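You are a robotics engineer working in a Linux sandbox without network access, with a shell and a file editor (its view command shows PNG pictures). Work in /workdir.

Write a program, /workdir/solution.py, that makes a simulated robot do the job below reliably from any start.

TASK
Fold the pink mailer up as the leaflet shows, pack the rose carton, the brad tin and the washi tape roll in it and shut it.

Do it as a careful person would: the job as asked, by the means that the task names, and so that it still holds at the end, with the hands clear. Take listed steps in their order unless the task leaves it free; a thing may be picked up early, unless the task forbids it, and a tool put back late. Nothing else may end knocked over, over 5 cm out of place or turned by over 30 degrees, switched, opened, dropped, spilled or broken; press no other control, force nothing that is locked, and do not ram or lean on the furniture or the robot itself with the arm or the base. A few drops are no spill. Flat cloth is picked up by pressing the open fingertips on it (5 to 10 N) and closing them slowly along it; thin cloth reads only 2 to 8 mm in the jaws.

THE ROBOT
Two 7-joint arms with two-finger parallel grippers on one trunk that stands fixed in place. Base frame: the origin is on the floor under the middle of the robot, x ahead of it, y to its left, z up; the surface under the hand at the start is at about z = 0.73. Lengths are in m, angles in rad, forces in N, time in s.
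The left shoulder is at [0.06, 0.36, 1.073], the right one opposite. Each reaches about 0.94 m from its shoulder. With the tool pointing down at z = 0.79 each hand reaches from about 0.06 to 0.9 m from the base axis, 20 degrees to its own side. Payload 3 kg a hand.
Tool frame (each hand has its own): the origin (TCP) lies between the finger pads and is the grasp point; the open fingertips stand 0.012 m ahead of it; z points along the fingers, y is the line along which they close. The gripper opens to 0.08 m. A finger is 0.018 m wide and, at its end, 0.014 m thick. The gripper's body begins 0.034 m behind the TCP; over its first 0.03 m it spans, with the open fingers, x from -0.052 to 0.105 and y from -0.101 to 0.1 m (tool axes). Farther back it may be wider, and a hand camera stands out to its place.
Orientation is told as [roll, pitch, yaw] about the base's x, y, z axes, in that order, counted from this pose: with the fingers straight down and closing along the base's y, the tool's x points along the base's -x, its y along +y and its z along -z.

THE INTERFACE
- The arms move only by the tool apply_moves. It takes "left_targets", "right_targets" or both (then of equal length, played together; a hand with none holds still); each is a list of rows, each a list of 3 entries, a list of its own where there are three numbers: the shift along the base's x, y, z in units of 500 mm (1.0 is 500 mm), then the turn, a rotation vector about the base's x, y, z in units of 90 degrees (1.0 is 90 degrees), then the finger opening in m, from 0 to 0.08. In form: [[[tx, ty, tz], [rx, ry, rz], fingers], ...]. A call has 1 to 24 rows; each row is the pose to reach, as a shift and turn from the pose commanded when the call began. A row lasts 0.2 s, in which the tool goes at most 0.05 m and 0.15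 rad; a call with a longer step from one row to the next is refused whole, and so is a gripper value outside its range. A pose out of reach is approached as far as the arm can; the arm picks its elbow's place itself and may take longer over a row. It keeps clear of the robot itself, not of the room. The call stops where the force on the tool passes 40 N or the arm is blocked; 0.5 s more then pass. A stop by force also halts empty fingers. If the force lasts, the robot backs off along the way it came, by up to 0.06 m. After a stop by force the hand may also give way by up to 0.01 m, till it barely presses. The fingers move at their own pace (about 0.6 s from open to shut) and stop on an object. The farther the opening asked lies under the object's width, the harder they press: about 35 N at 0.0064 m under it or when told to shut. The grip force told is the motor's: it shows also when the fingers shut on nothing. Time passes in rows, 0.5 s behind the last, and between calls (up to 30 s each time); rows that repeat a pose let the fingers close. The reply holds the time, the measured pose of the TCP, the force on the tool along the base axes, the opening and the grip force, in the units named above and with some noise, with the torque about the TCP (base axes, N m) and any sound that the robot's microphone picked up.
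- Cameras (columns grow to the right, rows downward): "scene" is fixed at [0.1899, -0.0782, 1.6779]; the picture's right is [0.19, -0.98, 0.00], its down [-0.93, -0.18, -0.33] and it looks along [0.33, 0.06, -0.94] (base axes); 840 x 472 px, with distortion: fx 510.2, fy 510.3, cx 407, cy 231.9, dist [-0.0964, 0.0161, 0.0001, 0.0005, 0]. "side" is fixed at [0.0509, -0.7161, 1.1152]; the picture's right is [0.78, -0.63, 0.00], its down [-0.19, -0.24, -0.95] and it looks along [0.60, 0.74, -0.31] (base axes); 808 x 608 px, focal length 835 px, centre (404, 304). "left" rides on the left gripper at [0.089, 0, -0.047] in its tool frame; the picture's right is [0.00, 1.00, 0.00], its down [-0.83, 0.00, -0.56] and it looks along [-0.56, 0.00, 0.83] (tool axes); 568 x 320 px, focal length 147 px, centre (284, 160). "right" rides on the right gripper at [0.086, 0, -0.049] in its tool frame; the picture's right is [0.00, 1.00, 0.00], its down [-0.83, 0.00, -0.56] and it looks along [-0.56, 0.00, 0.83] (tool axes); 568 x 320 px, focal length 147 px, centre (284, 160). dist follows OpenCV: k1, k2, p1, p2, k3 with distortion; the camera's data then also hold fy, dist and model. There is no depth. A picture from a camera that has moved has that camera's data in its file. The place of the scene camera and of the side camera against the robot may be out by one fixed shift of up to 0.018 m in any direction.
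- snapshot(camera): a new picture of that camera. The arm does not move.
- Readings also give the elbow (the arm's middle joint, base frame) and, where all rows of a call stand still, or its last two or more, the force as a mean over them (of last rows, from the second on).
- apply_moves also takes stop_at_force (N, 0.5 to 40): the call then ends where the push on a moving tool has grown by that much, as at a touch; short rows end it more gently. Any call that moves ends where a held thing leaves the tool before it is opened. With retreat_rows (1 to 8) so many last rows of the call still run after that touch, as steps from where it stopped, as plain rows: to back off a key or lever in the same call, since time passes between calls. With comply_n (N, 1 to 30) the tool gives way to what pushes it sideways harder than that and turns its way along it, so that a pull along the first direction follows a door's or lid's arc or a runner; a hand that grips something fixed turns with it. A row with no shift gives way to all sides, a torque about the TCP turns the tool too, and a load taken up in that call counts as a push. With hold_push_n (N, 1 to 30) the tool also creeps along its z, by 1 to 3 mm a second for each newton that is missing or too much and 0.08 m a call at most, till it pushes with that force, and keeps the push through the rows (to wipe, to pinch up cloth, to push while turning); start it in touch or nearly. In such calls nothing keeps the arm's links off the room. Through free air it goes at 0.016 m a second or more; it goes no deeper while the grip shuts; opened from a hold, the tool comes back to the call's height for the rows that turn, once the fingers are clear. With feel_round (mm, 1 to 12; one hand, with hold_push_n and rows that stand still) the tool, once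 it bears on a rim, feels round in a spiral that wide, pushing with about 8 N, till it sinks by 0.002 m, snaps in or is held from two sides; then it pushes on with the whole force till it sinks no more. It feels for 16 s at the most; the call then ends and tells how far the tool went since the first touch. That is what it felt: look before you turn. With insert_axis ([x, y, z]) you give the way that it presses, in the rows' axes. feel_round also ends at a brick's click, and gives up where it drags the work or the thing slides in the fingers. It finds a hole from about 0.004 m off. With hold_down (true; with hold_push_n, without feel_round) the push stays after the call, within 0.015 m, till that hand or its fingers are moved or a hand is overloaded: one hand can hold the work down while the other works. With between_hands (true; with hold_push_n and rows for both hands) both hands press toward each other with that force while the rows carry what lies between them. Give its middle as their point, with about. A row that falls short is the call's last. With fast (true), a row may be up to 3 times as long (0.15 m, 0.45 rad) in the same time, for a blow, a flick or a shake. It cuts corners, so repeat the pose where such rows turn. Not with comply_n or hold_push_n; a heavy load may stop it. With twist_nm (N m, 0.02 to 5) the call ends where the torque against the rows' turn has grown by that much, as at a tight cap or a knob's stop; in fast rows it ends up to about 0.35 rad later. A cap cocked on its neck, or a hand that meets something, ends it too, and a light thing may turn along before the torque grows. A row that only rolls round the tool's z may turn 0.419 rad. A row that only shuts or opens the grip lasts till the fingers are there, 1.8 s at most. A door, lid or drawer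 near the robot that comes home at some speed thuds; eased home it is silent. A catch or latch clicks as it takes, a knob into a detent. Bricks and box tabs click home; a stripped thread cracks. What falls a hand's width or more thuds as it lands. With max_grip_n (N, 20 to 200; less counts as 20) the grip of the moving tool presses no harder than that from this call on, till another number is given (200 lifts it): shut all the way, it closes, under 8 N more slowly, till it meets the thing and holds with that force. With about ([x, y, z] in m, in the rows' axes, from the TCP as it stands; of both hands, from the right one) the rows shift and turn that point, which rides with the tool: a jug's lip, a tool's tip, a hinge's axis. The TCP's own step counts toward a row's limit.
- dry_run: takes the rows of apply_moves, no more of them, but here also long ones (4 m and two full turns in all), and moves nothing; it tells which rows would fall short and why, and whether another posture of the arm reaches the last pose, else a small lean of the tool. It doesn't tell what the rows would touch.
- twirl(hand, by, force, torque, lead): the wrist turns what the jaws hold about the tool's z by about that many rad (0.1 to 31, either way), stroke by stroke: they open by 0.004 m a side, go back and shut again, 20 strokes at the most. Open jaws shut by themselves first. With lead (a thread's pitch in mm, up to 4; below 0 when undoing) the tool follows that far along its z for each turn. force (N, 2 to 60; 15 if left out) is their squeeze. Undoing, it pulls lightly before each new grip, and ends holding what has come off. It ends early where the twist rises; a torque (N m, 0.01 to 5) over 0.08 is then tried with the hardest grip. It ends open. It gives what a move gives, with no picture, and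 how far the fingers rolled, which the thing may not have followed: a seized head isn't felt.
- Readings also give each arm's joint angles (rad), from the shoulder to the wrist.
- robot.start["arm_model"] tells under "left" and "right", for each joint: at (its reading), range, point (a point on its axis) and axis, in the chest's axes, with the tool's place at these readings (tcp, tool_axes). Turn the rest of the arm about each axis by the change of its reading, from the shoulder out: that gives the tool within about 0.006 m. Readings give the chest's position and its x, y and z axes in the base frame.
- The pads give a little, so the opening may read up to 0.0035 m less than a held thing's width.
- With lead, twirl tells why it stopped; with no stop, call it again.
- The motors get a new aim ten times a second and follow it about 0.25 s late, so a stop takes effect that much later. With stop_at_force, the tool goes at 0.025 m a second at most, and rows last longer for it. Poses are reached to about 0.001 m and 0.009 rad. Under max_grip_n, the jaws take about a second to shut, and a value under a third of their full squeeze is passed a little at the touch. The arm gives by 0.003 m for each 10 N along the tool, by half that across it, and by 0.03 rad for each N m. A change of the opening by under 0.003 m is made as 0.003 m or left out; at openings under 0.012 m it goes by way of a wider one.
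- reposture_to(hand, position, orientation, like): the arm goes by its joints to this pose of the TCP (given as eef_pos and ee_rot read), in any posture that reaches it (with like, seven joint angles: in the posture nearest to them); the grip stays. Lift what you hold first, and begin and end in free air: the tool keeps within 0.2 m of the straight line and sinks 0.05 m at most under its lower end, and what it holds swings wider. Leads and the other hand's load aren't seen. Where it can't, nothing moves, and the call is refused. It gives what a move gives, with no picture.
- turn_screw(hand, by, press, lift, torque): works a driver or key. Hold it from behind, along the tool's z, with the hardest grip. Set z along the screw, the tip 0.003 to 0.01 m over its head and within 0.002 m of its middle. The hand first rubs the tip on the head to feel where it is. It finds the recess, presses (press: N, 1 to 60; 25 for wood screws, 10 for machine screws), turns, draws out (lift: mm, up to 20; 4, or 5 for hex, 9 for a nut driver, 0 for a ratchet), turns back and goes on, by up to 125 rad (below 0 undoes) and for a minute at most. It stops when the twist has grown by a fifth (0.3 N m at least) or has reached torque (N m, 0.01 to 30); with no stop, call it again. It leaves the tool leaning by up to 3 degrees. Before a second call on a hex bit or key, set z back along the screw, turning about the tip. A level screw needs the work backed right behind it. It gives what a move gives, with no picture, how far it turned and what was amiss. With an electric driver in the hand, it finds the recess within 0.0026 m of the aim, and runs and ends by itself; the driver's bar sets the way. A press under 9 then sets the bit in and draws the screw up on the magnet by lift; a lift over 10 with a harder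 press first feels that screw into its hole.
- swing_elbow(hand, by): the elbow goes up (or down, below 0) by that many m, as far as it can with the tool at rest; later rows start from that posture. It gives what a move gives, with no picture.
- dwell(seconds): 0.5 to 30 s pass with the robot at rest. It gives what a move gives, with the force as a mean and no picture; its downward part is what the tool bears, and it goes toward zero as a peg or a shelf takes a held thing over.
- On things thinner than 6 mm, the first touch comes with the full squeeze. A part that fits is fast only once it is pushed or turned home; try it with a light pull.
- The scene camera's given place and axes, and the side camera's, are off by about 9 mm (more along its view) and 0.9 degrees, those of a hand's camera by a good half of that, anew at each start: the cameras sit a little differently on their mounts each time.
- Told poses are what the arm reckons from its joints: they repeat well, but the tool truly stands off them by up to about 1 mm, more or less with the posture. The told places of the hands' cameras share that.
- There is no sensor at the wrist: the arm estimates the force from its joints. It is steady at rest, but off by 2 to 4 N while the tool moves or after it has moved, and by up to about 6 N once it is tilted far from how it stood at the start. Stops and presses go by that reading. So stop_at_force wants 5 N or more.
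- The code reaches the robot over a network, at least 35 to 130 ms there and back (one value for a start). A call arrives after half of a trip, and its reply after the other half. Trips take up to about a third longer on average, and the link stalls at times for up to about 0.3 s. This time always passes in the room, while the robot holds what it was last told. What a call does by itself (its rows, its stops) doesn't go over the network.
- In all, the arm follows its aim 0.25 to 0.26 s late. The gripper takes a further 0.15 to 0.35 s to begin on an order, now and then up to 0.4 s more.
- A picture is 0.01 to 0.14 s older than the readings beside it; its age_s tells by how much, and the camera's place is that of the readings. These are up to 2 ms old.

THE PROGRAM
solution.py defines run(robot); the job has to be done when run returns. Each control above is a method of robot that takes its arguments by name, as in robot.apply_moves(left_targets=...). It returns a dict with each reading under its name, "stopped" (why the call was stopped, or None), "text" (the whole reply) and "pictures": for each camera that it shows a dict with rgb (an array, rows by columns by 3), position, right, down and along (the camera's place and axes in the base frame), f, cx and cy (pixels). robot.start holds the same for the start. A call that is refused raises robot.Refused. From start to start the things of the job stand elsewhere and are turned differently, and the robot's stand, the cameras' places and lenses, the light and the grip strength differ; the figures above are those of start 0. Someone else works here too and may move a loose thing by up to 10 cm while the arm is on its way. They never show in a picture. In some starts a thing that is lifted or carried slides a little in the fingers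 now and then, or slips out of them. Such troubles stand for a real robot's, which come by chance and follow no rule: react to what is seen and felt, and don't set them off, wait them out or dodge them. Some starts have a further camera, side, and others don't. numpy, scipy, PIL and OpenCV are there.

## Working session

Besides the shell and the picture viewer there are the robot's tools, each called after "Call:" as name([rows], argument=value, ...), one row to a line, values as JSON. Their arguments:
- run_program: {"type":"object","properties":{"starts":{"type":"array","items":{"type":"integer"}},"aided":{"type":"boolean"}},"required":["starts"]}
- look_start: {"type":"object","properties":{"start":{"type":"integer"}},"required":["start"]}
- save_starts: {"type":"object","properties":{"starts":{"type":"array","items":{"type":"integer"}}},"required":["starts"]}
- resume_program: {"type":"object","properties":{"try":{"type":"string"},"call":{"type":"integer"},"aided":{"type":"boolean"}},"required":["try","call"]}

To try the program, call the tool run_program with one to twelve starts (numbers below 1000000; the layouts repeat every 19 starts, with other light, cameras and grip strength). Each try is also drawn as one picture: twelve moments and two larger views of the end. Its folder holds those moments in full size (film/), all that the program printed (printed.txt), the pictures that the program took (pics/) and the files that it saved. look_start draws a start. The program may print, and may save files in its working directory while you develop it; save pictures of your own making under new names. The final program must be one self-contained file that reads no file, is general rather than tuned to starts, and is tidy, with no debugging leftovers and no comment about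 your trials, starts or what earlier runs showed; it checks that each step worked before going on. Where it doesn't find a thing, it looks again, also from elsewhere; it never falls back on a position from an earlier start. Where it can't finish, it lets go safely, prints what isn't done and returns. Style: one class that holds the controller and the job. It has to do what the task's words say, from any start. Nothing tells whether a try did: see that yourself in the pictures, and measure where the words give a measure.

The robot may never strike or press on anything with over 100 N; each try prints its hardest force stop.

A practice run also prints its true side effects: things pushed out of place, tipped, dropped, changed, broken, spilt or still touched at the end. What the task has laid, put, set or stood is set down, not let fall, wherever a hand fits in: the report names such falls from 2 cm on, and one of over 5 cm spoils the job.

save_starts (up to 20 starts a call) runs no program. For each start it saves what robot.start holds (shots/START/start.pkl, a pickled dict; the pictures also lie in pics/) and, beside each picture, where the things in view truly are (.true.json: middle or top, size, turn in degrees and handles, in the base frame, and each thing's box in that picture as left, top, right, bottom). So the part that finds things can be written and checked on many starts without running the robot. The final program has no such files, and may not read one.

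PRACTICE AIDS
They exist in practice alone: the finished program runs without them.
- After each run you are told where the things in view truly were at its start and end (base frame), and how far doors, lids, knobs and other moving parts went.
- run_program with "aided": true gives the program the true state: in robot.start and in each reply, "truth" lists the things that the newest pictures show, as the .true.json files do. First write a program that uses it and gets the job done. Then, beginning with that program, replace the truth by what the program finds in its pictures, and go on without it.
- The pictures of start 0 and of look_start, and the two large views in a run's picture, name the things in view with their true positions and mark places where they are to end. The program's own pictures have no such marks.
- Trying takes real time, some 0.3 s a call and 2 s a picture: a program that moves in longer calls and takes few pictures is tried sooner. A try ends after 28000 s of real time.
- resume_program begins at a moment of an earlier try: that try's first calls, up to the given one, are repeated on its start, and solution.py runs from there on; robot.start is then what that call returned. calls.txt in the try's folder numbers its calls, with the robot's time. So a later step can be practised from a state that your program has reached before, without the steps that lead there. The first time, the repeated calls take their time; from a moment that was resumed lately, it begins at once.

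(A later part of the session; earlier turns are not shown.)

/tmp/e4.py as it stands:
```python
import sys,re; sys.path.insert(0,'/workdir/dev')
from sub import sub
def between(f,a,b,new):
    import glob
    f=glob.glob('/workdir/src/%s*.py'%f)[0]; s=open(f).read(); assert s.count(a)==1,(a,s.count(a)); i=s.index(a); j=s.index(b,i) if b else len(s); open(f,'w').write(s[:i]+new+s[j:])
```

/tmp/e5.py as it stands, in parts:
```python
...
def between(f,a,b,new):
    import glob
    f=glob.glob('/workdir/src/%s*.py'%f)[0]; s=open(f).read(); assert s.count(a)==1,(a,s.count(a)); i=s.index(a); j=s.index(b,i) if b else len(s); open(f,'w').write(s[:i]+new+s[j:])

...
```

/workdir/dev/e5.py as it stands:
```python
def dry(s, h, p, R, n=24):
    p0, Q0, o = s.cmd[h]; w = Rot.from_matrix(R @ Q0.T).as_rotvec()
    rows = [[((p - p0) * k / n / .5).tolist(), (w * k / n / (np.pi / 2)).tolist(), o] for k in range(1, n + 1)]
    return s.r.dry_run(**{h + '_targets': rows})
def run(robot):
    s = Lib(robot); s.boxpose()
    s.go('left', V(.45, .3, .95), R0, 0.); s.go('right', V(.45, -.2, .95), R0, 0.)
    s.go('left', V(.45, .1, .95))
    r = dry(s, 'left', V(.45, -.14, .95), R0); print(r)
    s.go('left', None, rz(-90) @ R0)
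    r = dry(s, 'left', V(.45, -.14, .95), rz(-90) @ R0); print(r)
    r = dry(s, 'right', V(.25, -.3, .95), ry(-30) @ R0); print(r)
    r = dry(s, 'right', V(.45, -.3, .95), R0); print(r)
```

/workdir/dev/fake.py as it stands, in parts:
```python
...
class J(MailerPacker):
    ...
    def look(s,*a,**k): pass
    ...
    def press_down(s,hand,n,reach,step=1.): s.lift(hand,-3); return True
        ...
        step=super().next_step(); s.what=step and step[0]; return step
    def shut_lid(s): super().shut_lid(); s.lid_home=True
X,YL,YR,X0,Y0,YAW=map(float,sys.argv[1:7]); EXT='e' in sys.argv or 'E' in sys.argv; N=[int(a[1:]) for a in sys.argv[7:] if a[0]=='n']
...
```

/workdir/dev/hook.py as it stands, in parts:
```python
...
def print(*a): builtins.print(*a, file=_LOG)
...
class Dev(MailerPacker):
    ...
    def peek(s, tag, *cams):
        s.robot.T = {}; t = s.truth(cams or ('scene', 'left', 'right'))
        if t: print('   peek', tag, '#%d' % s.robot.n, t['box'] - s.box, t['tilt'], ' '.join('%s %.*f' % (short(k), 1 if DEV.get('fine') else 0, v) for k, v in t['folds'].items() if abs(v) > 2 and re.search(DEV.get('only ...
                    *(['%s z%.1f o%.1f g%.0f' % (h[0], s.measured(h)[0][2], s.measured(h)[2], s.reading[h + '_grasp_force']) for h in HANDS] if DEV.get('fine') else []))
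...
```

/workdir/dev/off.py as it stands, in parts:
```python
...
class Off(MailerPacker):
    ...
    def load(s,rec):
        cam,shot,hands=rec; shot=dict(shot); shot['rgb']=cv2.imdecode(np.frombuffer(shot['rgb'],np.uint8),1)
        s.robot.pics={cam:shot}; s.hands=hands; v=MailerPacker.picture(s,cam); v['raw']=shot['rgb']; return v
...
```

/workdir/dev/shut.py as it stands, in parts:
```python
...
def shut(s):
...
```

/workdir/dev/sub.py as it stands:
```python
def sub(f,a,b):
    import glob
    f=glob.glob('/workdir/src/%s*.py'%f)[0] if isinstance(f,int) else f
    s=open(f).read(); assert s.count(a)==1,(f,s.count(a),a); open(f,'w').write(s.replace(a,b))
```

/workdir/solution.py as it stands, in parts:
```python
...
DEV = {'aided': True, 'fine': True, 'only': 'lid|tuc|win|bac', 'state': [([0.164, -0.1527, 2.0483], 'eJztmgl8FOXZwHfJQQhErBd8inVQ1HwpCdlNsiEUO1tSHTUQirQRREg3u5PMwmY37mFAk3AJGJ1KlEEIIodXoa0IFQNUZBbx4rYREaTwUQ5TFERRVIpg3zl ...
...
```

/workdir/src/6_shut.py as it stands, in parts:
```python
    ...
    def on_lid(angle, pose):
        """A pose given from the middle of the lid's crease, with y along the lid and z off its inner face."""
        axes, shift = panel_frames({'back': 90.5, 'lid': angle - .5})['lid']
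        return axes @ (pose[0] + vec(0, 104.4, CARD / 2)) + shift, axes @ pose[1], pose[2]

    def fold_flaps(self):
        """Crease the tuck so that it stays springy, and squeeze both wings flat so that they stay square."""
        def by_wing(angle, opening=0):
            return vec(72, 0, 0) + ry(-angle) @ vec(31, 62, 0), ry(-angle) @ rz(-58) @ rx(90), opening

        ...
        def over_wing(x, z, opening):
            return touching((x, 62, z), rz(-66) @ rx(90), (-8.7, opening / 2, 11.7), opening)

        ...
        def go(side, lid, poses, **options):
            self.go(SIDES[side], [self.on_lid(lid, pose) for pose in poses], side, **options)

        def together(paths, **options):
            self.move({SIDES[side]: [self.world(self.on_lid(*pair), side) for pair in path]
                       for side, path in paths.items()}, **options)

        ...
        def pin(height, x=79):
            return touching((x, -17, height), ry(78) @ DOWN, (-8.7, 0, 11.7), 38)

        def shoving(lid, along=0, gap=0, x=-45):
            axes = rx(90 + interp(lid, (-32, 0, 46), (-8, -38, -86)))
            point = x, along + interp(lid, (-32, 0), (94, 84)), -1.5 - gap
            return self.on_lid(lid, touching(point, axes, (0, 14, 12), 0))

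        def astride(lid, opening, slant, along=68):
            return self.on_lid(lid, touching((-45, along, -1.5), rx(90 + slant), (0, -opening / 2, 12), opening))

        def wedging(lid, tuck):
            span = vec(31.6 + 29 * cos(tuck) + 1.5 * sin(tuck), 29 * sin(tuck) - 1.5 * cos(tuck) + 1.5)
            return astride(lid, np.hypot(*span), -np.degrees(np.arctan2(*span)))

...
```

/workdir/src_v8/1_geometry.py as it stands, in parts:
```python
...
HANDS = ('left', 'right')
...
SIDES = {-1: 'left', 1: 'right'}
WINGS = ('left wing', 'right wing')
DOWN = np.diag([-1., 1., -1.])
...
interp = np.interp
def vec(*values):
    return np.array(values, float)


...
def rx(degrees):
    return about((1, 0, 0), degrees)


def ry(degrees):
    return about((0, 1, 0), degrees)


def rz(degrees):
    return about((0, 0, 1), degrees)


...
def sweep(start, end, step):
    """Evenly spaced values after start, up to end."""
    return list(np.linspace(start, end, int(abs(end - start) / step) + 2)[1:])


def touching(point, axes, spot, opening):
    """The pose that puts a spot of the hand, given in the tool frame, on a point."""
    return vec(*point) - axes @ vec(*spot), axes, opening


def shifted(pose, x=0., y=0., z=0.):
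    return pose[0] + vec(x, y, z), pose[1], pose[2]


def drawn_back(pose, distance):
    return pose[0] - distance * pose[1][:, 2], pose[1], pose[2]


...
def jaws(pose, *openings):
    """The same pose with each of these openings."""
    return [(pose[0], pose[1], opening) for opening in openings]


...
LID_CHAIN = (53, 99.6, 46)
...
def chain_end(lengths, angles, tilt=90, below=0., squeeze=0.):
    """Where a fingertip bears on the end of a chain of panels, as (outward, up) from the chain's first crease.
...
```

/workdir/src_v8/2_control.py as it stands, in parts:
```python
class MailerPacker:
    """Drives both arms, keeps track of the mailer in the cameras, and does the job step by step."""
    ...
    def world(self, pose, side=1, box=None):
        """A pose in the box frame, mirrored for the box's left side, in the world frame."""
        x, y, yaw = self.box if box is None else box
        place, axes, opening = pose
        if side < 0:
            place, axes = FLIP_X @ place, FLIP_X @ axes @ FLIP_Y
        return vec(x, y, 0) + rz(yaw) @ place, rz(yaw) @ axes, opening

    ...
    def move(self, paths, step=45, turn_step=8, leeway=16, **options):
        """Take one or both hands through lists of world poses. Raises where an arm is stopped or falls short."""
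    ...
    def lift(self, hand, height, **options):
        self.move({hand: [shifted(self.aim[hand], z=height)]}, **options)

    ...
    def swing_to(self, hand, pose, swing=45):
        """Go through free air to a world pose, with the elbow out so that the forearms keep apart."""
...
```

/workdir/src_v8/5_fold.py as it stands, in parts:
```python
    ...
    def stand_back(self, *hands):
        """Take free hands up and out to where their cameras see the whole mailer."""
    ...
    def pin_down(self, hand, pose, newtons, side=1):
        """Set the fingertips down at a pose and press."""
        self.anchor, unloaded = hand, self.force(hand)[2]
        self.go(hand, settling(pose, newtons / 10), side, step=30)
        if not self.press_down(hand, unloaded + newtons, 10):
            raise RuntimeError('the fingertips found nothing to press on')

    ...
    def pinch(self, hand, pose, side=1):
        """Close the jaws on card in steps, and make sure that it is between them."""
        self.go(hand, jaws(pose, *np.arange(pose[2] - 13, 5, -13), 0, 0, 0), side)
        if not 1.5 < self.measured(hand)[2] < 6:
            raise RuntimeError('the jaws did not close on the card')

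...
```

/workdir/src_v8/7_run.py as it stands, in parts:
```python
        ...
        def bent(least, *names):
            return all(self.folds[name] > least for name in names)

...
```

```bash
cd /workdir && cat /tmp/e4.py > /tmp/e5.py && cat >> /tmp/e5.py <<'EOF'

sub(6,'''    def fold_flaps(self):
        """Crease the tuck so that it stays springy, and squeeze both wings flat so that they stay square."""
''','''    def fold_wings(self):
        """Squeeze both wings flat against the lid so that they stay square. Each hand holds the lid for the other."""
''')
between(6,"        def by_tuck(angle, opening=0):","        def over_wing","")
between(6,"        def together(paths, **options):","        def take_wing","")
between(6,"        def crease_tuck(side):","        def flatten_wing","")
between(6,"        if self.folds['tuck'] < 20:","        if wings[-keeper] < 75:","""        for lid in (-12, -35):
            go(keeper, lid, [by_wing(wings[keeper])])
""")
between(6,"        away = [(-35, over_wing(42","    def shut_lid(self):",'''        away = [over_wing(42, opening - 3, opening) for opening in (20, 30, 42, 56)]
        away += [over_wing(x, 53, 56) for x in (100, 160)]
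        self.move({hand: [self.world(self.on_lid(-35, pose), side) for pose in away] for side, hand in SIDES.items()},
                  step=14)
        self.folds['lid'] = -35
        self.stand_back(*HANDS)
        self.look('lid', 'tuck', *WINGS)

    @staticmethod
    def on_wall(height, x=79):
        """The pose in which both fingertips lie on top of a side wall, clear of the wing that passes inside it."""
        return touching((x, -17, height), ry(78) @ DOWN, (-8.7, 0, 11.7), 38)

    def pin_box(self, post):
        """Send the right hand to its post, and let the left one hold the box down."""
        self.swing_to('right', self.world(post))
        self.swing_to('left', self.world(self.on_wall(110, 140), -1), 40)
        self.look()
        self.pin_down('left', self.on_wall(56), 15, -1)

    def unpin_box(self):
        self.go('left', [self.on_wall(58)], -1, step=4)
        self.go('left', [self.on_wall(62, 110)], -1, step=10)
        self.go('left', [self.on_wall(130, 160)], -1)

    def reopen_lid(self):
        """Push a half shut lid back by the end of its tuck, since the tuck only bends against the lid's spring."""
        def by_end(lid, gap=0):
            out, up = chain_end(LID_CHAIN[1:], (90 - lid, -self.folds['tuck']), 0, 18)
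            return touching((0, 51.5 - out - gap, LID_CHAIN[0] + up), rz(-90) @ DOWN, (9, 0, 12), 0)

        first = self.folds['lid']
        self.pin_box(shifted(by_end(first, 20), z=80))
        self.go('right', [by_end(first, 20)] + [by_end(lid) for lid in [first] + sweep(first, -30, 5)], step=20)
        self.go('right', [by_end(-15), by_end(0, 20), shifted(by_end(0, 20), z=50)], step=20)
        self.unpin_box()
        self.folds['lid'] = -5
        self.stand_back(*HANDS)
        self.look('lid', 'tuck', *WINGS)

    def crease_tuck(self):
        """Bend the tuck so far that it stays half way, and no farther: its spring is what keeps the lid shut."""
        def by_tuck(lid, tuck, opening=0):
            return self.on_lid(lid, (vec(0, 99.6, 0) + rx(tuck) @ vec(0, 38, 0), rx(tuck + 90), opening))

        lid, tuck = self.folds['lid'], self.folds['tuck']
        grip, rest = by_tuck(lid, tuck, 50), by_tuck(max(lid, -33), 54, 30)
        self.pin_box(drawn_back(grip, 50))
        self.go('right', [grip], step=20)
        self.pinch('right', grip)
        self.go('right', [by_tuck(interp(a, (tuck, 100), (lid, -47)), a) for a in sweep(tuck, 100, 8)]
                + [by_tuck(interp(a, (54, 100), (max(lid, -33), -47)), a) for a in sweep(100, 54, 12)])
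        self.go('right', jaws(rest, 15, 30, 30) + [drawn_back(rest, 50)], step=25)
        self.unpin_box()
        self.folds['tuck'] = 50
        self.stand_back(*HANDS)
        self.look('lid', 'tuck', *WINGS)

''')
between(6,"        def pin(height, x=79):","        def shoving(","")
between(6,"            half = max(lid + 2, 46)","            self.go('right', [astride(71, 44, -44)",'''            self.pin_box(shifted(shoving(lid, 8, 10, 120), z=60))
            self.go('right', [shoving(lid, 8, 10, 105), shoving(lid, 8, 10), shoving(lid, 0, 8)], step=30)
            self.go('right', [shoving(angle) for angle in [lid] + sweep(lid, 46, 5.3)])
            self.go('right', [astride(46, 0, -92, 70), astride(46, 30, -94, 69), astride(46, 58, -92),
                              astride(46, 60, -82), wedging(46, 36)])
            self.go('right', [wedging(interp(a, (38, 114), (46, 54)), a) for a in [38] + sweep(38, 114, 5)])
            self.go('right', [wedging(a, interp(a, (65, 70), (114, 108))) for a in sweep(54, 70, 1.8)])
''')
sub(6,'''            self.go('left', [pin(58)], -1, step=4)
            self.go('left', [pin(62, 110)], -1, step=10)
''','''            self.unpin_box()
''')
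sub(6,'''        if lid < 60:
            self.go('left', [pin(130, 160)], -1)
''','')
sub(6,'''        self.stand_back(*HANDS)
        self.look('lid', *WINGS)
''','''        self.stand_back(*HANDS)
        self.look('lid', 'tuck', *WINGS)
''')
sub(7,'''        yield bent(20, 'lid') or bent(80, *WINGS), 'fold the flaps', self.fold_flaps
''','''        yield bent(60, 'lid') or not bent(15, 'lid'), 'open the lid again', self.reopen_lid
        yield bent(60, 'lid') or bent(80, *WINGS), 'fold the wings', self.fold_wings
        yield bent(60, 'lid') or bent(38, 'tuck'), 'crease the tuck', self.crease_tuck
''')
sub(5,'''        self.move({hand: jaws(self.aim[hand], 22, 30, 30 if self.clicked else 55)})
''','''        self.move({hand: jaws(self.aim[hand], 22, 30, 30 if self.clicked else 55)})
        if self.clicked:
            self.lift(hand, -4, step=2)
            self.press_down(hand, unloaded + 12, 7)
''')
EOF
python3 /tmp/e5.py && awk 'length>120 {print FILENAME": "FNR": "length}' src/*.py; sed -i 's/^    def shut_lid(s): super().shut_lid(); s.lid_home=True/    def shut_lid(s):\n        super().shut_lid(); s.lid_home=True\n        if "F" in sys.argv and not hasattr(s,"failed"): s.failed=1; s.folds.update(lid=50,tuck=28)/' dev/fake.py; for L in "480 180 -450" "480 -20 -620"; do python3 dev/fake.py $L 480 -60 -120 L F | sed -n '/^fold the wings/,$p' | cut -c1-170; done
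```

```text
fold the wings             t=616 [465. -60. -90.] (0.26, 'right', 6) arm 86 hand 57 err 0 
      leaflet (173, 'fold_wings:1416 > take_wing:1393  | self.swing_to(SIDES[side], self.world(drawn_back(grip, 70), side), 25)')
crease the tuck            t=649 [465. -60. -90.] (0.41, 'right', 4) arm 108 hand 48 err 0 
      leaflet (167, 'crease_tuck:1470 > pin_box:1441 > pin_down:798  | if not self.press_down(hand, unloaded + newtons, 10):')
shut the lid               t=694 [465. -60. -90.] (0.41, 'right', 4) arm 63 hand 2 err 0 
      leaflet (204, "shut_lid:1509 > tuck_in:1497  | self.go('right', [shoving(lid, 8, 10, 105), shoving(lid, 8, 10), shoving(lid, 0,")
      ! hand 2.50 shut_lid:1509 > tuck_in:1499  | self.go('right', [astride(46, 0, -92, 70), astride(46, 30, -94, 69), astride(46,
      ! hand 2.50 shut_lid:1509 > tuck_in:1501  | self.go('right', [wedging(interp(a, (38, 114), (46, 54)), a) for a in [38] + swe
      ! hand 2.50 shut_lid:1509 > tuck_in:1502  | self.go('right', [wedging(a, interp(a, (65, 70), (114, 108))) for a in sweep(54,
      ! hand 2.50 shut_lid:1509 > tuck_in:1503  | self.go('right', [astride(71, 44, -44), astride(72, 50, -56), astride(74, 50, -7
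      ! hand 2.50 shut_lid:1509 > tuck_in:1504 > unpin_box:1444  | self.go('left', [self.on_wall(58)], -1, step=4)
      ! hand 10.25 shut_lid:1509 > tuck_in:1504 > unpin_box:1445  | self.go('left', [self.on_wall(62, 110)], -1, step=10)
      ! hand 12.63 shut_lid:1518 > stand_back:792  | self.swing_to(hand, self.vantage(hand, (max(self.box[0], 400), self.box[1])), 40
open the lid again         t=726 [465. -60. -90.] (0.41, 'right', 4) arm 110 hand 4 err 0 
      leaflet (77, "reopen_lid:1456  | self.go('right', [by_end(first, 20)] + [by_end(lid) for lid in [first] + sweep(f")
      ! hand 13.67 reopen_lid:1455 > pin_box:1439  | self.swing_to('left', self.world(self.on_wall(110, 140), -1), 40)
      ! hand 4.28 reopen_lid:1456  | self.go('right', [by_end(first, 20)] + [by_end(lid) for lid in [first] + sweep(f
      ! hand 17.37 reopen_lid:1460 > stand_back:792  | self.swing_to(hand, self.vantage(hand, (max(self.box[0], 400), self.box[1])), 40
crease the tuck            t=757 [465. -60. -90.] (0.41, 'right', 4) arm 110 hand 48 err 0 
      leaflet (62, "crease_tuck:1475  | self.go('right', jaws(rest, 15, 30, 30) + [drawn_back(rest, 50)], step=25)")
shut the lid               t=802 [465. -60. -90.] (0.41, 'right', 4) arm 63 hand 2 err 0 
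      leaflet (140, "shut_lid:1509 > tuck_in:1497  | self.go('right', [shoving(lid, 8, 10, 105), shoving(lid, 8, 10), shoving(lid, 0,")
      ! hand 2.50 shut_lid:1509 > tuck_in:1499  | self.go('right', [astride(46, 0, -92, 70), astride(46, 30, -94, 69), astride(46,
      ! hand 2.50 shut_lid:1509 > tuck_in:1501  | self.go('right', [wedging(interp(a, (38, 114), (46, 54)), a) for a in [38] + swe
      ! hand 2.50 shut_lid:1509 > tuck_in:1502  | self.go('right', [wedging(a, interp(a, (65, 70), (114, 108))) for a in sweep(54,
      ! hand 2.50 shut_lid:1509 > tuck_in:1503  | self.go('right', [astride(71, 44, -44), astride(72, 50, -56), astride(74, 50, -7
      ! hand 2.50 shut_lid:1509 > tuck_in:1504 > unpin_box:1444  | self.go('left', [self.on_wall(58)], -1, step=4)
      ! hand 10.25 shut_lid:1509 > tuck_in:1504 > unpin_box:1445  | self.go('left', [self.on_wall(62, 110)], -1, step=10)
      ! hand 12.63 shut_lid:1518 > stand_back:792  | self.swing_to(hand, self.vantage(hand, (max(self.box[0], 400), self.box[1])), 40
The mailer is folded, packed and shut.
fold the wings             t=621 [ 465. -245.  -90.] (0.43, 'right', 4) arm 79 hand 57 err 0 
      leaflet (173, 'fold_wings:1416 > take_wing:1393  | self.swing_to(SIDES[side], self.world(drawn_back(grip, 70), side), 25)')
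   big swing left [ 0.14  0.14 -0.3   0.04  2.67 -0.14  0.36]
   big swing left [-0.04 -0.01  0.22 -0.13 -2.65  0.11 -0.45]
crease the tuck            t=654 [ 465. -245.  -90.] (0.28, 'right', 5) arm 72 hand 48 err 0 
      leaflet (167, 'crease_tuck:1470 > pin_box:1441 > pin_down:798  | if not self.press_down(hand, unloaded + newtons, 10):')
   big swing left [ 0.14  0.14 -0.3   0.04  2.67 -0.14  0.36]
   big swing left [-0.04 -0.01  0.22 -0.13 -2.65  0.11 -0.45]
shut the lid               t=700 [ 465. -245.  -90.] (0.36, 'right', 4) arm 63 hand 2 err 0 
      leaflet (204, "shut_lid:1509 > tuck_in:1497  | self.go('right', [shoving(lid, 8, 10, 105), shoving(lid, 8, 10), shoving(lid, 0,")
      ! hand 2.50 shut_lid:1509 > tuck_in:1499  | self.go('right', [astride(46, 0, -92, 70), astride(46, 30, -94, 69), astride(46,
      ! hand 2.50 shut_lid:1509 > tuck_in:1501  | self.go('right', [wedging(interp(a, (38, 114), (46, 54)), a) for a in [38] + swe
      ! hand 2.50 shut_lid:1509 > tuck_in:1502  | self.go('right', [wedging(a, interp(a, (65, 70), (114, 108))) for a in sweep(54,
      ! hand 2.50 shut_lid:1509 > tuck_in:1503  | self.go('right', [astride(71, 44, -44), astride(72, 50, -56), astride(74, 50, -7
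      ! hand 2.50 shut_lid:1509 > tuck_in:1504 > unpin_box:1444  | self.go('left', [self.on_wall(58)], -1, step=4)
      ! hand 10.25 shut_lid:1509 > tuck_in:1504 > unpin_box:1445  | self.go('left', [self.on_wall(62, 110)], -1, step=10)
      ! hand 16.31 shut_lid:1518 > stand_back:792  | self.swing_to(hand, self.vantage(hand, (max(self.box[0], 400), self.box[1])), 40
   big swing left [ 0.14  0.14 -0.3   0.04  2.67 -0.14  0.36]
   big swing left [-0.04 -0.01  0.22 -0.13 -2.65  0.11 -0.45]
open the lid again         t=731 [ 465. -245.  -90.] (0.17, 'right', 4) arm 110 hand 4 err 0 
      leaflet (77, "reopen_lid:1456  | self.go('right', [by_end(first, 20)] + [by_end(lid) for lid in [first] + sweep(f")
      ! hand 10.02 reopen_lid:1455 > pin_box:1439  | self.swing_to('left', self.world(self.on_wall(110, 140), -1), 40)
      ! hand 4.28 reopen_lid:1456  | self.go('right', [by_end(first, 20)] + [by_end(lid) for lid in [first] + sweep(f
      ! hand 8.39 reopen_lid:1460 > stand_back:792  | self.swing_to(hand, self.vantage(hand, (max(self.box[0], 400), self.box[1])), 40
   big swing left [ 0.14  0.14 -0.3   0.04  2.67 -0.14  0.36]
   big swing left [-0.04 -0.01  0.22 -0.13 -2.65  0.11 -0.45]
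crease the tuck            t=763 [ 465. -245.  -90.] (0.16, 'right', 4) arm 110 hand 48 err 0 
      leaflet (62, "crease_tuck:1475  | self.go('right', jaws(rest, 15, 30, 30) + [drawn_back(rest, 50)], step=25)")
   big swing left [ 0.14  0.14 -0.3   0.04  2.67 -0.14  0.36]
   big swing left [-0.04 -0.01  0.22 -0.13 -2.65  0.11 -0.45]
shut the lid               t=808 [ 465. -245.  -90.] (0.35, 'right', 4) arm 63 hand 2 err 0 
      leaflet (140, "shut_lid:1509 > tuck_in:1497  | self.go('right', [shoving(lid, 8, 10, 105), shoving(lid, 8, 10), shoving(lid, 0,")
      ! hand 2.50 shut_lid:1509 > tuck_in:1499  | self.go('right', [astride(46, 0, -92, 70), astride(46, 30, -94, 69), astride(46,
      ! hand 2.50 shut_lid:1509 > tuck_in:1501  | self.go('right', [wedging(interp(a, (38, 114), (46, 54)), a) for a in [38] + swe
      ! hand 2.50 shut_lid:1509 > tuck_in:1502  | self.go('right', [wedging(a, interp(a, (65, 70), (114, 108))) for a in sweep(54,
      ! hand 2.50 shut_lid:1509 > tuck_in:1503  | self.go('right', [astride(71, 44, -44), astride(72, 50, -56), astride(74, 50, -7
      ! hand 2.50 shut_lid:1509 > tuck_in:1504 > unpin_box:1444  | self.go('left', [self.on_wall(58)], -1, step=4)
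      ! hand 10.25 shut_lid:1509 > tuck_in:1504 > unpin_box:1445  | self.go('left', [self.on_wall(62, 110)], -1, step=10)
      ! hand 16.31 shut_lid:1518 > stand_back:792  | self.swing_to(hand, self.vantage(hand, (max(self.box[0], 400), self.box[1])), 40
The mailer is folded, packed and shut.
```

```bash
cd /workdir && cat /tmp/e4.py > /tmp/e5.py && cat >> /tmp/e5.py <<'EOF'

sub(6,"touching((0, 51.5 - out - gap,","touching((35, 51.5 - out - gap,")
between(6,"        grip, rest = by_tuck(lid, tuck, 50)","        self.unpin_box()\n        self.folds['tuck'] = 50",'''        grip, rest = by_tuck(lid, tuck, 50), by_tuck(-22, 54, 30)
        self.pin_box(drawn_back(grip, 50))
        self.go('right', [grip], step=20)
        self.pinch('right', grip)
        bending = [by_tuck(interp(a, (tuck, 100), (lid, -47)), a) for a in sweep(tuck, 100, 8)]
        easing = [by_tuck(interp(a, (54, 100), (-5, -47)), a) for a in sweep(100, 54, 8)] + [by_tuck(-13, 54)]
        self.go('right', bending + easing + jaws(rest, 0, 15, 30, 30) + [drawn_back(rest, 50)], step=25)
''')
sub(6,"        self.folds['tuck'] = 50\n","        self.folds.update(lid=-25, tuck=50)\n")
EOF
python3 /tmp/e5.py && awk 'length>120 {print FILENAME": "FNR": "length}' src/*.py; for L in "480 180 -450" "480 -20 -620"; do python3 dev/fake.py $L 480 -60 -120 L F | sed -n '/^crease the tuck/,$p' | grep -v "hand 2.50\|big swing" | cut -c1-140; done
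cat > dev/x_wedge.py <<EOF
KEY160=$(python3 -c "import json;print(json.load(open('/workdir/runs/074_start160/pics/000_scene.json'))['position'])")
EOF
cat >> dev/x_wedge.py <<'EOF'
_init=Dev.__init__
def _new(s,robot):
    _init(s,robot); p=robot.start['pictures']['scene']['position']
    s.variant='O' if np.allclose(p,KEY160,atol=2e-4) else DEV.get('variants','FFAAO')[int(round(abs(p[0]*1e4)))%5]; s.forced=False; print('variant',s.variant)
Dev.__init__=_new
def _fine(s,hand,poses,*a,**k):
    f=traceback.extract_stack()[-2]; go=MailerPacker.go
    if f.name=='crease_tuck' and len(poses)>12 and s.variant=='O' and not s.forced:
        n=len(poses)-12; poses=poses[:n-2]+poses[n+1:]
    if f.name=='shut_lid': s.forced=True
    if f.name=='tuck_in' and s.variant=='F' and not s.forced and ('wedging(interp' in f.line or 'wedging(a,' in f.line or 'astride(71' in f.line): return
    if f.name=='tuck_in' and 'wedging(interp' in f.line:
        for part in (poses[:7],poses[7:11],poses[11:]): go(s,hand,part,*a,**k); s.peek('wedge','scene','left')
        return
    go(s,hand,poses,*a,**k)
    if f.name in ('tuck_in','reopen_lid') and 'shoving(lid, 8' not in f.line: s.peek('%s:%d'%(f.name,f.lineno),'scene','left')
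Dev.go=_fine
_ct=Dev.crease_tuck
def _crease(s):
    _ct(s)
    if s.variant=='O' and not s.forced: s.folds['tuck']=max(s.folds['tuck'],39)
Dev.crease_tuck=_crease
EOF
python3 dev/b.py aided 'only=lid|tuc|win' extra=dev/x_wedge.py; python3 -c "
import pickle;s=pickle.load(open('/workdir/shots/160/start.pkl','rb'));print(s['pictures']['scene']['position'])"; head -1 dev/x_wedge.py; grep -n "def crease_tuck" -A20 src/6_shut.py
```

```text
crease the tuck            t=649 [465. -60. -90.] (0.41, 'right', 4) arm 108 hand 48 err 0 
      leaflet (167, 'crease_tuck:1470 > pin_box:1441 > pin_down:798  | if not self.press_down(hand, unloaded + newtons, 10):')
shut the lid               t=694 [465. -60. -90.] (0.41, 'right', 4) arm 63 hand 2 err 0 
      leaflet (178, "shut_lid:1509 > tuck_in:1497  | self.go('right', [shoving(lid, 8, 10, 105), shoving(lid, 8, 10), shoving(lid, 0,")
      ! hand 10.25 shut_lid:1509 > tuck_in:1504 > unpin_box:1445  | self.go('left', [self.on_wall(62, 110)], -1, step=10)
      ! hand 12.63 shut_lid:1518 > stand_back:792  | self.swing_to(hand, self.vantage(hand, (max(self.box[0], 400), self.box[1])), 40
open the lid again         t=726 [465. -60. -90.] (0.41, 'right', 4) arm 145 hand 38 err 0 
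      leaflet (77, "reopen_lid:1456  | self.go('right', [by_end(first, 20)] + [by_end(lid) for lid in [first] + sweep(f")
crease the tuck            t=758 [465. -60. -90.] (0.41, 'right', 4) arm 108 hand 48 err 0 
      leaflet (62, "crease_tuck:1475  | self.go('right', bending + easing + jaws(rest, 0, 15, 30, 30) + [drawn_back(rest")
shut the lid               t=803 [465. -60. -90.] (0.41, 'right', 4) arm 63 hand 2 err 0 
      leaflet (178, "shut_lid:1509 > tuck_in:1497  | self.go('right', [shoving(lid, 8, 10, 105), shoving(lid, 8, 10), shoving(lid, 0,")
      ! hand 10.25 shut_lid:1509 > tuck_in:1504 > unpin_box:1445  | self.go('left', [self.on_wall(62, 110)], -1, step=10)
      ! hand 12.63 shut_lid:1518 > stand_back:792  | self.swing_to(hand, self.vantage(hand, (max(self.box[0], 400), self.box[1])), 40
The mailer is folded, packed and shut.
crease the tuck            t=655 [ 465. -245.  -90.] (0.28, 'right', 5) arm 108 hand 48 err 0 
      leaflet (167, 'crease_tuck:1470 > pin_box:1441 > pin_down:798  | if not self.press_down(hand, unloaded + newtons, 10):')
shut the lid               t=700 [ 465. -245.  -90.] (0.36, 'right', 4) arm 63 hand 2 err 0 
      leaflet (178, "shut_lid:1509 > tuck_in:1497  | self.go('right', [shoving(lid, 8, 10, 105), shoving(lid, 8, 10), shoving(lid, 0,")
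      ! hand 10.25 shut_lid:1509 > tuck_in:1504 > unpin_box:1445  | self.go('left', [self.on_wall(62, 110)], -1, step=10)
      ! hand 16.31 shut_lid:1518 > stand_back:792  | self.swing_to(hand, self.vantage(hand, (max(self.box[0], 400), self.box[1])), 40
open the lid again         t=731 [ 465. -245.  -90.] (0.14, 'right', 4) arm 145 hand 38 err 0 
      leaflet (77, "reopen_lid:1456  | self.go('right', [by_end(first, 20)] + [by_end(lid) for lid in [first] + sweep(f")
      ! j4 right 0.14 reopen_lid:1456  | self.go('right', [by_end(first, 20)] + [by_end(lid) for lid in [first] + sweep(f
crease the tuck            t=763 [ 465. -245.  -90.] (0.29, 'right', 4) arm 108 hand 48 err 0 
      leaflet (62, "crease_tuck:1475  | self.go('right', bending + easing + jaws(rest, 0, 15, 30, 30) + [drawn_back(rest")
shut the lid               t=809 [ 465. -245.  -90.] (0.36, 'right', 4) arm 63 hand 2 err 0 
      leaflet (178, "shut_lid:1509 > tuck_in:1497  | self.go('right', [shoving(lid, 8, 10, 105), shoving(lid, 8, 10), shoving(lid, 0,")
      ! hand 10.25 shut_lid:1509 > tuck_in:1504 > unpin_box:1445  | self.go('left', [self.on_wall(62, 110)], -1, step=10)
      ! hand 16.31 shut_lid:1518 > stand_back:792  | self.swing_to(hand, self.vantage(hand, (max(self.box[0], 400), self.box[1])), 40
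The mailer is folded, packed and shut.
[ 0.164  -0.1527  2.0483]
KEY160=[0.164, -0.1527, 2.0483]
258:    def crease_tuck(self):
259-        """Bend the tuck so far that it stays half way, and no farther: its spring is what keeps the lid shut."""
260-        def by_tuck(lid, tuck, opening=0):
261-            return self.on_lid(lid, (vec(0, 99.6, 0) + rx(tuck) @ vec(0, 38, 0), rx(tuck + 90), opening))
262-
263-        lid, tuck = self.folds['lid'], self.folds['tuck']
264-        grip, rest = by_tuck(lid, tuck, 50), by_tuck(-22, 54, 30)
265-        self.pin_box(drawn_back(grip, 50))
266-        self.go('right', [grip], step=20)
267-        self.pinch('right', grip)
268-        bending = [by_tuck(interp(a, (tuck, 100), (lid, -47)), a) for a in sweep(tuck, 100, 8)]
269-        easing = [by_tuck(interp(a, (54, 100), (-5, -47)), a) for a in sweep(100, 54, 8)] + [by_tuck(-13, 54)]
270-        self.go('right', bending + easing + jaws(rest, 0, 15, 30, 30) + [drawn_back(rest, 50)], step=25)
271-        self.unpin_box()
272-        self.folds.update(lid=-25, tuck=50)
273-        self.stand_back(*HANDS)
274-        self.look('lid', 'tuck', *WINGS)
275-
276-    def shut_lid(self):
277-        """With the box pinned, swing the lid over, pinch the tuck in behind the front wall and press the lid home."""
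278-        def shoving(lid, along=0, gap=0, x=-45):
```

Call:
run_program(starts=[160,161,162,163,164,165,166,167,168,169,170,171], aided=true)

```text
start 160: the program ran to its end; ended at 1172 s after 757 calls; force stops 2, the hardest at 47 N; side effects: none; picture: runs/077_start160/film.png
truly, at the start (base frame, m): pink mailer middle [0.42, -0.23, 0.731], turned -39.0 degrees; rose carton middle [0.389, 0.141, 0.746], turned 92.0 degrees; pink mailer inside top [0.422, -0.226, 0.733], turned -39.0 degrees; brad tin middle [0.479, 0.134, 0.746], turned 86.0 degrees; washi tape roll middle [0.568, 0.127, 0.746], turned 86.0 degrees; small project board middle [0.479, 0.134, 0.733], turned 86.0 degrees; pink mailer right inner wall middle [0.551, -0.336, 0.731], turned to -0.0 degrees (shut 90.0, open 0.0); pink mailer right back ear middle [0.547, -0.234, 0.731], turned to 0.0 degrees (shut 90.0, open 0.0); pink mailer right wall top middle [0.529, -0.317, 0.731], turned to -0.0 degrees (shut 90.0, open 0.0); pink mailer right outer wall middle [0.505, -0.299, 0.731], turned to -0.0 degrees (shut 90.0, open 0.0); pink mailer right lid wing middle [0.588, -0.166, 0.731], turned to 0.0 degrees (shut 90.0, open 0.0); mailer leaflet middle [0.842, -0.18, 0.863], turned -89.0 degrees; pink mailer tuck flap middle [0.562, -0.053, 0.731], turned to -0.0 degrees (shut 90.0, open 0.0); pink mailer right front ear middle [0.451, -0.353, 0.731], turned to -0.0 degrees (shut 90.0, open 0.0); pink mailer back wall middle [0.469, -0.169, 0.731], turned to -0.0 degrees (shut 90.0, open 0.0); pink mailer left lid wing middle [0.446, -0.052, 0.731], turned to 0.0 degrees (shut 90.0, open 0.0)
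truly, at the end (base frame, m): pink mailer middle [0.411, -0.187, 0.731], turned -55.0 degrees; rose carton middle [0.404, -0.145, 0.743], turned -145.0 degrees; pink mailer inside top [0.414, -0.184, 0.733], turned -55.0 degrees; brad tin middle [0.442, -0.203, 0.743], turned 106.0 degrees; washi tape roll middle [0.398, -0.2, 0.743], turned 111.0 degrees; pink mailer left wall top middle [0.365, -0.121, 0.784], turned to 94.8 degrees (shut 90.0, open 0.0); pink mailer right wall top middle [0.456, -0.253, 0.785], turned to 90.1 degrees (shut 90.0, open 0.0); pink mailer left back ear middle [0.389, -0.105, 0.756], turned to 89.4 degrees (shut 90.0, open 0.0); pink mailer right front ear middle [0.432, -0.269, 0.757], turned to 89.4 degrees (shut 90.0, open 0.0); pink mailer left lid wing middle [0.37, -0.127, 0.763], turned to 90.3 degrees (shut 90.0, open 0.0); pink mailer left outer wall middle [0.363, -0.118, 0.758], turned to 89.5 degrees (shut 90.0, open 0.0); pink mailer left inner wall middle [0.367, -0.124, 0.758], turned to 84.4 degrees (shut 90.0, open 0.0); pink mailer right outer wall middle [0.458, -0.255, 0.758], turned to 89.5 degrees (shut 90.0, open 0.0); pink mailer right lid wing middle [0.45, -0.242, 0.764], turned to 103.3 degrees (shut 90.0, open 0.0); pink mailer right inner wall middle [0.454, -0.25, 0.759], turned to 89.1 degrees (shut 90.0, open 0.0); pink mailer left front ear middle [0.341, -0.138, 0.757], turned to 89.4 degrees (shut 90.0, open 0.0)
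truly, parts that move: pink mailer right inner wall turns from 90 (shut) to 0 (open) degrees: -0 at the start, -0 to 104.7 on the way, 89.1 at the end; pink mailer right back ear turns from 90 (shut) to 0 (open) degrees: 0 at the start, -11.3 to 117.2 on the way, 89.4 at the end; pink mailer right wall top turns from 90 (shut) to 0 (open) degrees: -0 at the start, -0 to 99.1 on the way, 90.1 at the end; pink mailer right outer wall turns from 90 (shut) to 0 (open) degrees: -0 at the start, -0 to 90.6 on the way, 89.5 at the end; pink mailer right lid wing turns from 90 (shut) to 0 (open) degrees: 0 at the start, 0 to 172 on the way, 103.3 at the end; pink mailer tuck flap turns from 90 (shut) to 0 (open) degrees: -0 at the start, -0 to 106.8 on the way, 88 at the end; pink mailer right front ear turns from 90 (shut) to 0 (open) degrees: -0 at the start, -24.2 to 115.3 on the way, 89.4 at the end; pink mailer back wall turns from 90 (shut) to 0 (open) degrees: -0 at the start, -0 to 149.1 on the way, 91.2 at the end
The mailer is folded, packed and shut.

start 161: the program ran to its end; ended at 869 s after 603 calls; force stops 1, the hardest at 40 N; side effects: none; picture: runs/077_start161/film.png
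truly, at the start (base frame, m): pink mailer middle [0.523, -0.247, 0.731], turned -114.0 degrees; rose carton middle [0.543, 0.024, 0.746], turned -174.0 degrees; pink mailer inside top [0.527, -0.249, 0.733], turned -114.0 degrees; brad tin middle [0.544, 0.114, 0.746], turned 180.0 degrees; washi tape roll middle [0.544, 0.204, 0.746], turned 180.0 degrees; pink mailer right outer wall middle [0.478, -0.348, 0.731], turned to -0.0 degrees (shut 90.0, open 0.0); pink mailer right back ear middle [0.551, -0.372, 0.731], turned to 0.0 degrees (shut 90.0, open 0.0); pink mailer right wall top middle [0.466, -0.375, 0.731], turned to -0.0 degrees (shut 90.0, open 0.0); small project board middle [0.544, 0.114, 0.733], turned 180.0 degrees; pink mailer back wall middle [0.594, -0.279, 0.731], turned to -0.0 degrees (shut 90.0, open 0.0); pink mailer right inner wall middle [0.454, -0.401, 0.731], turned to -0.0 degrees (shut 90.0, open 0.0); pink mailer right front ear middle [0.411, -0.309, 0.731], turned to -0.0 degrees (shut 90.0, open 0.0); pink mailer front wall middle [0.452, -0.215, 0.731], turned to 0.0 degrees (shut 90.0, open 0.0); pink mailer right lid wing middle [0.628, -0.394, 0.731], turned to 0.0 degrees (shut 90.0, open 0.0); pink mailer lid middle [0.664, -0.31, 0.731], turned to -0.0 degrees (shut 90.0, open 0.0); pink mailer left back ear middle [0.635, -0.185, 0.731], turned to 0.0 degrees (shut 90.0, open 0.0)
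truly, at the end (base frame, m): pink mailer middle [0.433, -0.251, 0.732], turned -131.0 degrees; rose carton middle [0.474, -0.23, 0.744], turned 142.0 degrees; pink mailer inside top [0.436, -0.254, 0.733], turned -131.0 degrees; brad tin middle [0.44, -0.281, 0.743], turned 139.0 degrees; washi tape roll middle [0.418, -0.241, 0.743], turned 139.0 degrees; pink mailer right wall top middle [0.381, -0.312, 0.784], turned to 90.8 degrees (shut 90.0, open 0.0); pink mailer left wall top middle [0.485, -0.19, 0.784], turned to 94.9 degrees (shut 90.0, open 0.0); pink mailer right back ear middle [0.403, -0.331, 0.756], turned to 89.4 degrees (shut 90.0, open 0.0); pink mailer left front ear middle [0.463, -0.171, 0.757], turned to 89.4 degrees (shut 90.0, open 0.0); pink mailer right lid wing middle [0.39, -0.303, 0.764], turned to 103.3 degrees (shut 90.0, open 0.0); pink mailer right outer wall middle [0.379, -0.315, 0.758], turned to 89.5 degrees (shut 90.0, open 0.0); pink mailer right inner wall middle [0.384, -0.309, 0.759], turned to 88.4 degrees (shut 90.0, open 0.0); pink mailer left lid wing middle [0.48, -0.197, 0.763], turned to 92.5 degrees (shut 90.0, open 0.0); pink mailer left outer wall middle [0.488, -0.188, 0.758], turned to 89.5 degrees (shut 90.0, open 0.0); pink mailer left inner wall middle [0.483, -0.193, 0.758], turned to 84.3 degrees (shut 90.0, open 0.0); pink mailer back wall middle [0.472, -0.284, 0.758], turned to 91.2 degrees (shut 90.0, open 0.0)
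truly, parts that move: pink mailer right outer wall turns from 90 (shut) to 0 (open) degrees: -0 at the start, -0.1 to 90.6 on the way, 89.5 at the end; pink mailer right back ear turns from 90 (shut) to 0 (open) degrees: 0 at the start, -14.6 to 113.9 on the way, 89.4 at the end; pink mailer right wall top turns from 90 (shut) to 0 (open) degrees: -0 at the start, -0 to 99.1 on the way, 90.8 at the end; pink mailer back wall turns from 90 (shut) to 0 (open) degrees: -0 at the start, -0.1 to 150.2 on the way, 91.2 at the end; pink mailer right inner wall turns from 90 (shut) to 0 (open) degrees: -0 at the start, -0 to 101.3 on the way, 88.4 at the end; pink mailer right front ear turns from 90 (shut) to 0 (open) degrees: -0 at the start, -25.2 to 115.4 on the way, 89.4 at the end; pink mailer front wall turns from 90 (shut) to 0 (open) degrees: 0 at the start, 0 to 146.2 on the way, 89.3 at the end; pink mailer right lid wing turns from 90 (shut) to 0 (open) degrees: 0 at the start, -0.1 to 172 on the way, 103.3 at the end
The mailer is folded, packed and shut.

start 162: the program ran to its end; ended at 1229 s after 881 calls; force stops 10, the hardest at 47 N; side effects: tee basket was pushed out of place; picture: runs/077_start162/film.png
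truly, at the start (base frame, m): pink mailer middle [0.334, -0.061, 0.731], turned -78.0 degrees; rose carton middle [0.476, 0.39, 0.746], turned 4.0 degrees; pink mailer inside top [0.338, -0.06, 0.733], turned -78.0 degrees; brad tin middle [0.472, 0.3, 0.746], turned -2.0 degrees; washi tape roll middle [0.469, 0.21, 0.746], turned -2.0 degrees; mailer leaflet middle [0.756, -0.04, 0.863], turned -84.0 degrees; pink mailer tuck flap middle [0.556, -0.015, 0.731], turned to -0.0 degrees (shut 90.0, open 0.0); small project board middle [0.472, 0.3, 0.733], turned -2.0 degrees; pink mailer lid middle [0.485, -0.03, 0.731], turned to -0.0 degrees (shut 90.0, open 0.0); pink mailer right lid wing middle [0.504, -0.119, 0.731], turned to 0.0 degrees (shut 90.0, open 0.0); pink mailer left lid wing middle [0.467, 0.06, 0.731], turned to 0.0 degrees (shut 90.0, open 0.0); pink mailer back wall middle [0.41, -0.045, 0.731], turned to -0.0 degrees (shut 90.0, open 0.0); pink mailer right back ear middle [0.429, -0.146, 0.731], turned to 0.0 degrees (shut 90.0, open 0.0); pink mailer left back ear middle [0.388, 0.055, 0.731], turned to 0.0 degrees (shut 90.0, open 0.0); pink mailer right outer wall middle [0.356, -0.169, 0.731], turned to -0.0 degrees (shut 90.0, open 0.0); pink mailer right wall top middle [0.362, -0.198, 0.731], turned to -0.0 degrees (shut 90.0, open 0.0)
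truly, at the end (base frame, m): pink mailer middle [0.413, -0.081, 0.731], turned -56.0 degrees; rose carton middle [0.407, -0.037, 0.743], turned 30.0 degrees; pink mailer inside top [0.416, -0.078, 0.733], turned -56.0 degrees; brad tin middle [0.439, -0.092, 0.743], turned 20.0 degrees; washi tape roll middle [0.389, -0.092, 0.743], turned 26.0 degrees; pink mailer right wall top middle [0.458, -0.147, 0.785], turned to 89.6 degrees (shut 90.0, open 0.0); pink mailer left wall top middle [0.368, -0.014, 0.784], turned to 94.8 degrees (shut 90.0, open 0.0); pink mailer right lid wing middle [0.449, -0.138, 0.774], turned to 103.2 degrees (shut 90.0, open 0.0); pink mailer left lid wing middle [0.371, -0.023, 0.773], turned to 91.8 degrees (shut 90.0, open 0.0); pink mailer right front ear middle [0.433, -0.164, 0.757], turned to 89.4 degrees (shut 90.0, open 0.0); pink mailer left back ear middle [0.392, 0.002, 0.756], turned to 89.4 degrees (shut 90.0, open 0.0); pink mailer left outer wall middle [0.366, -0.011, 0.758], turned to 89.5 degrees (shut 90.0, open 0.0); pink mailer right outer wall middle [0.459, -0.15, 0.758], turned to 89.5 degrees (shut 90.0, open 0.0); pink mailer right inner wall middle [0.455, -0.144, 0.759], turned to 89.6 degrees (shut 90.0, open 0.0); pink mailer left inner wall middle [0.37, -0.017, 0.758], turned to 84.4 degrees (shut 90.0, open 0.0); pink mailer tuck flap middle [0.373, -0.107, 0.777], turned to 97.4 degrees (shut 90.0, open 0.0)
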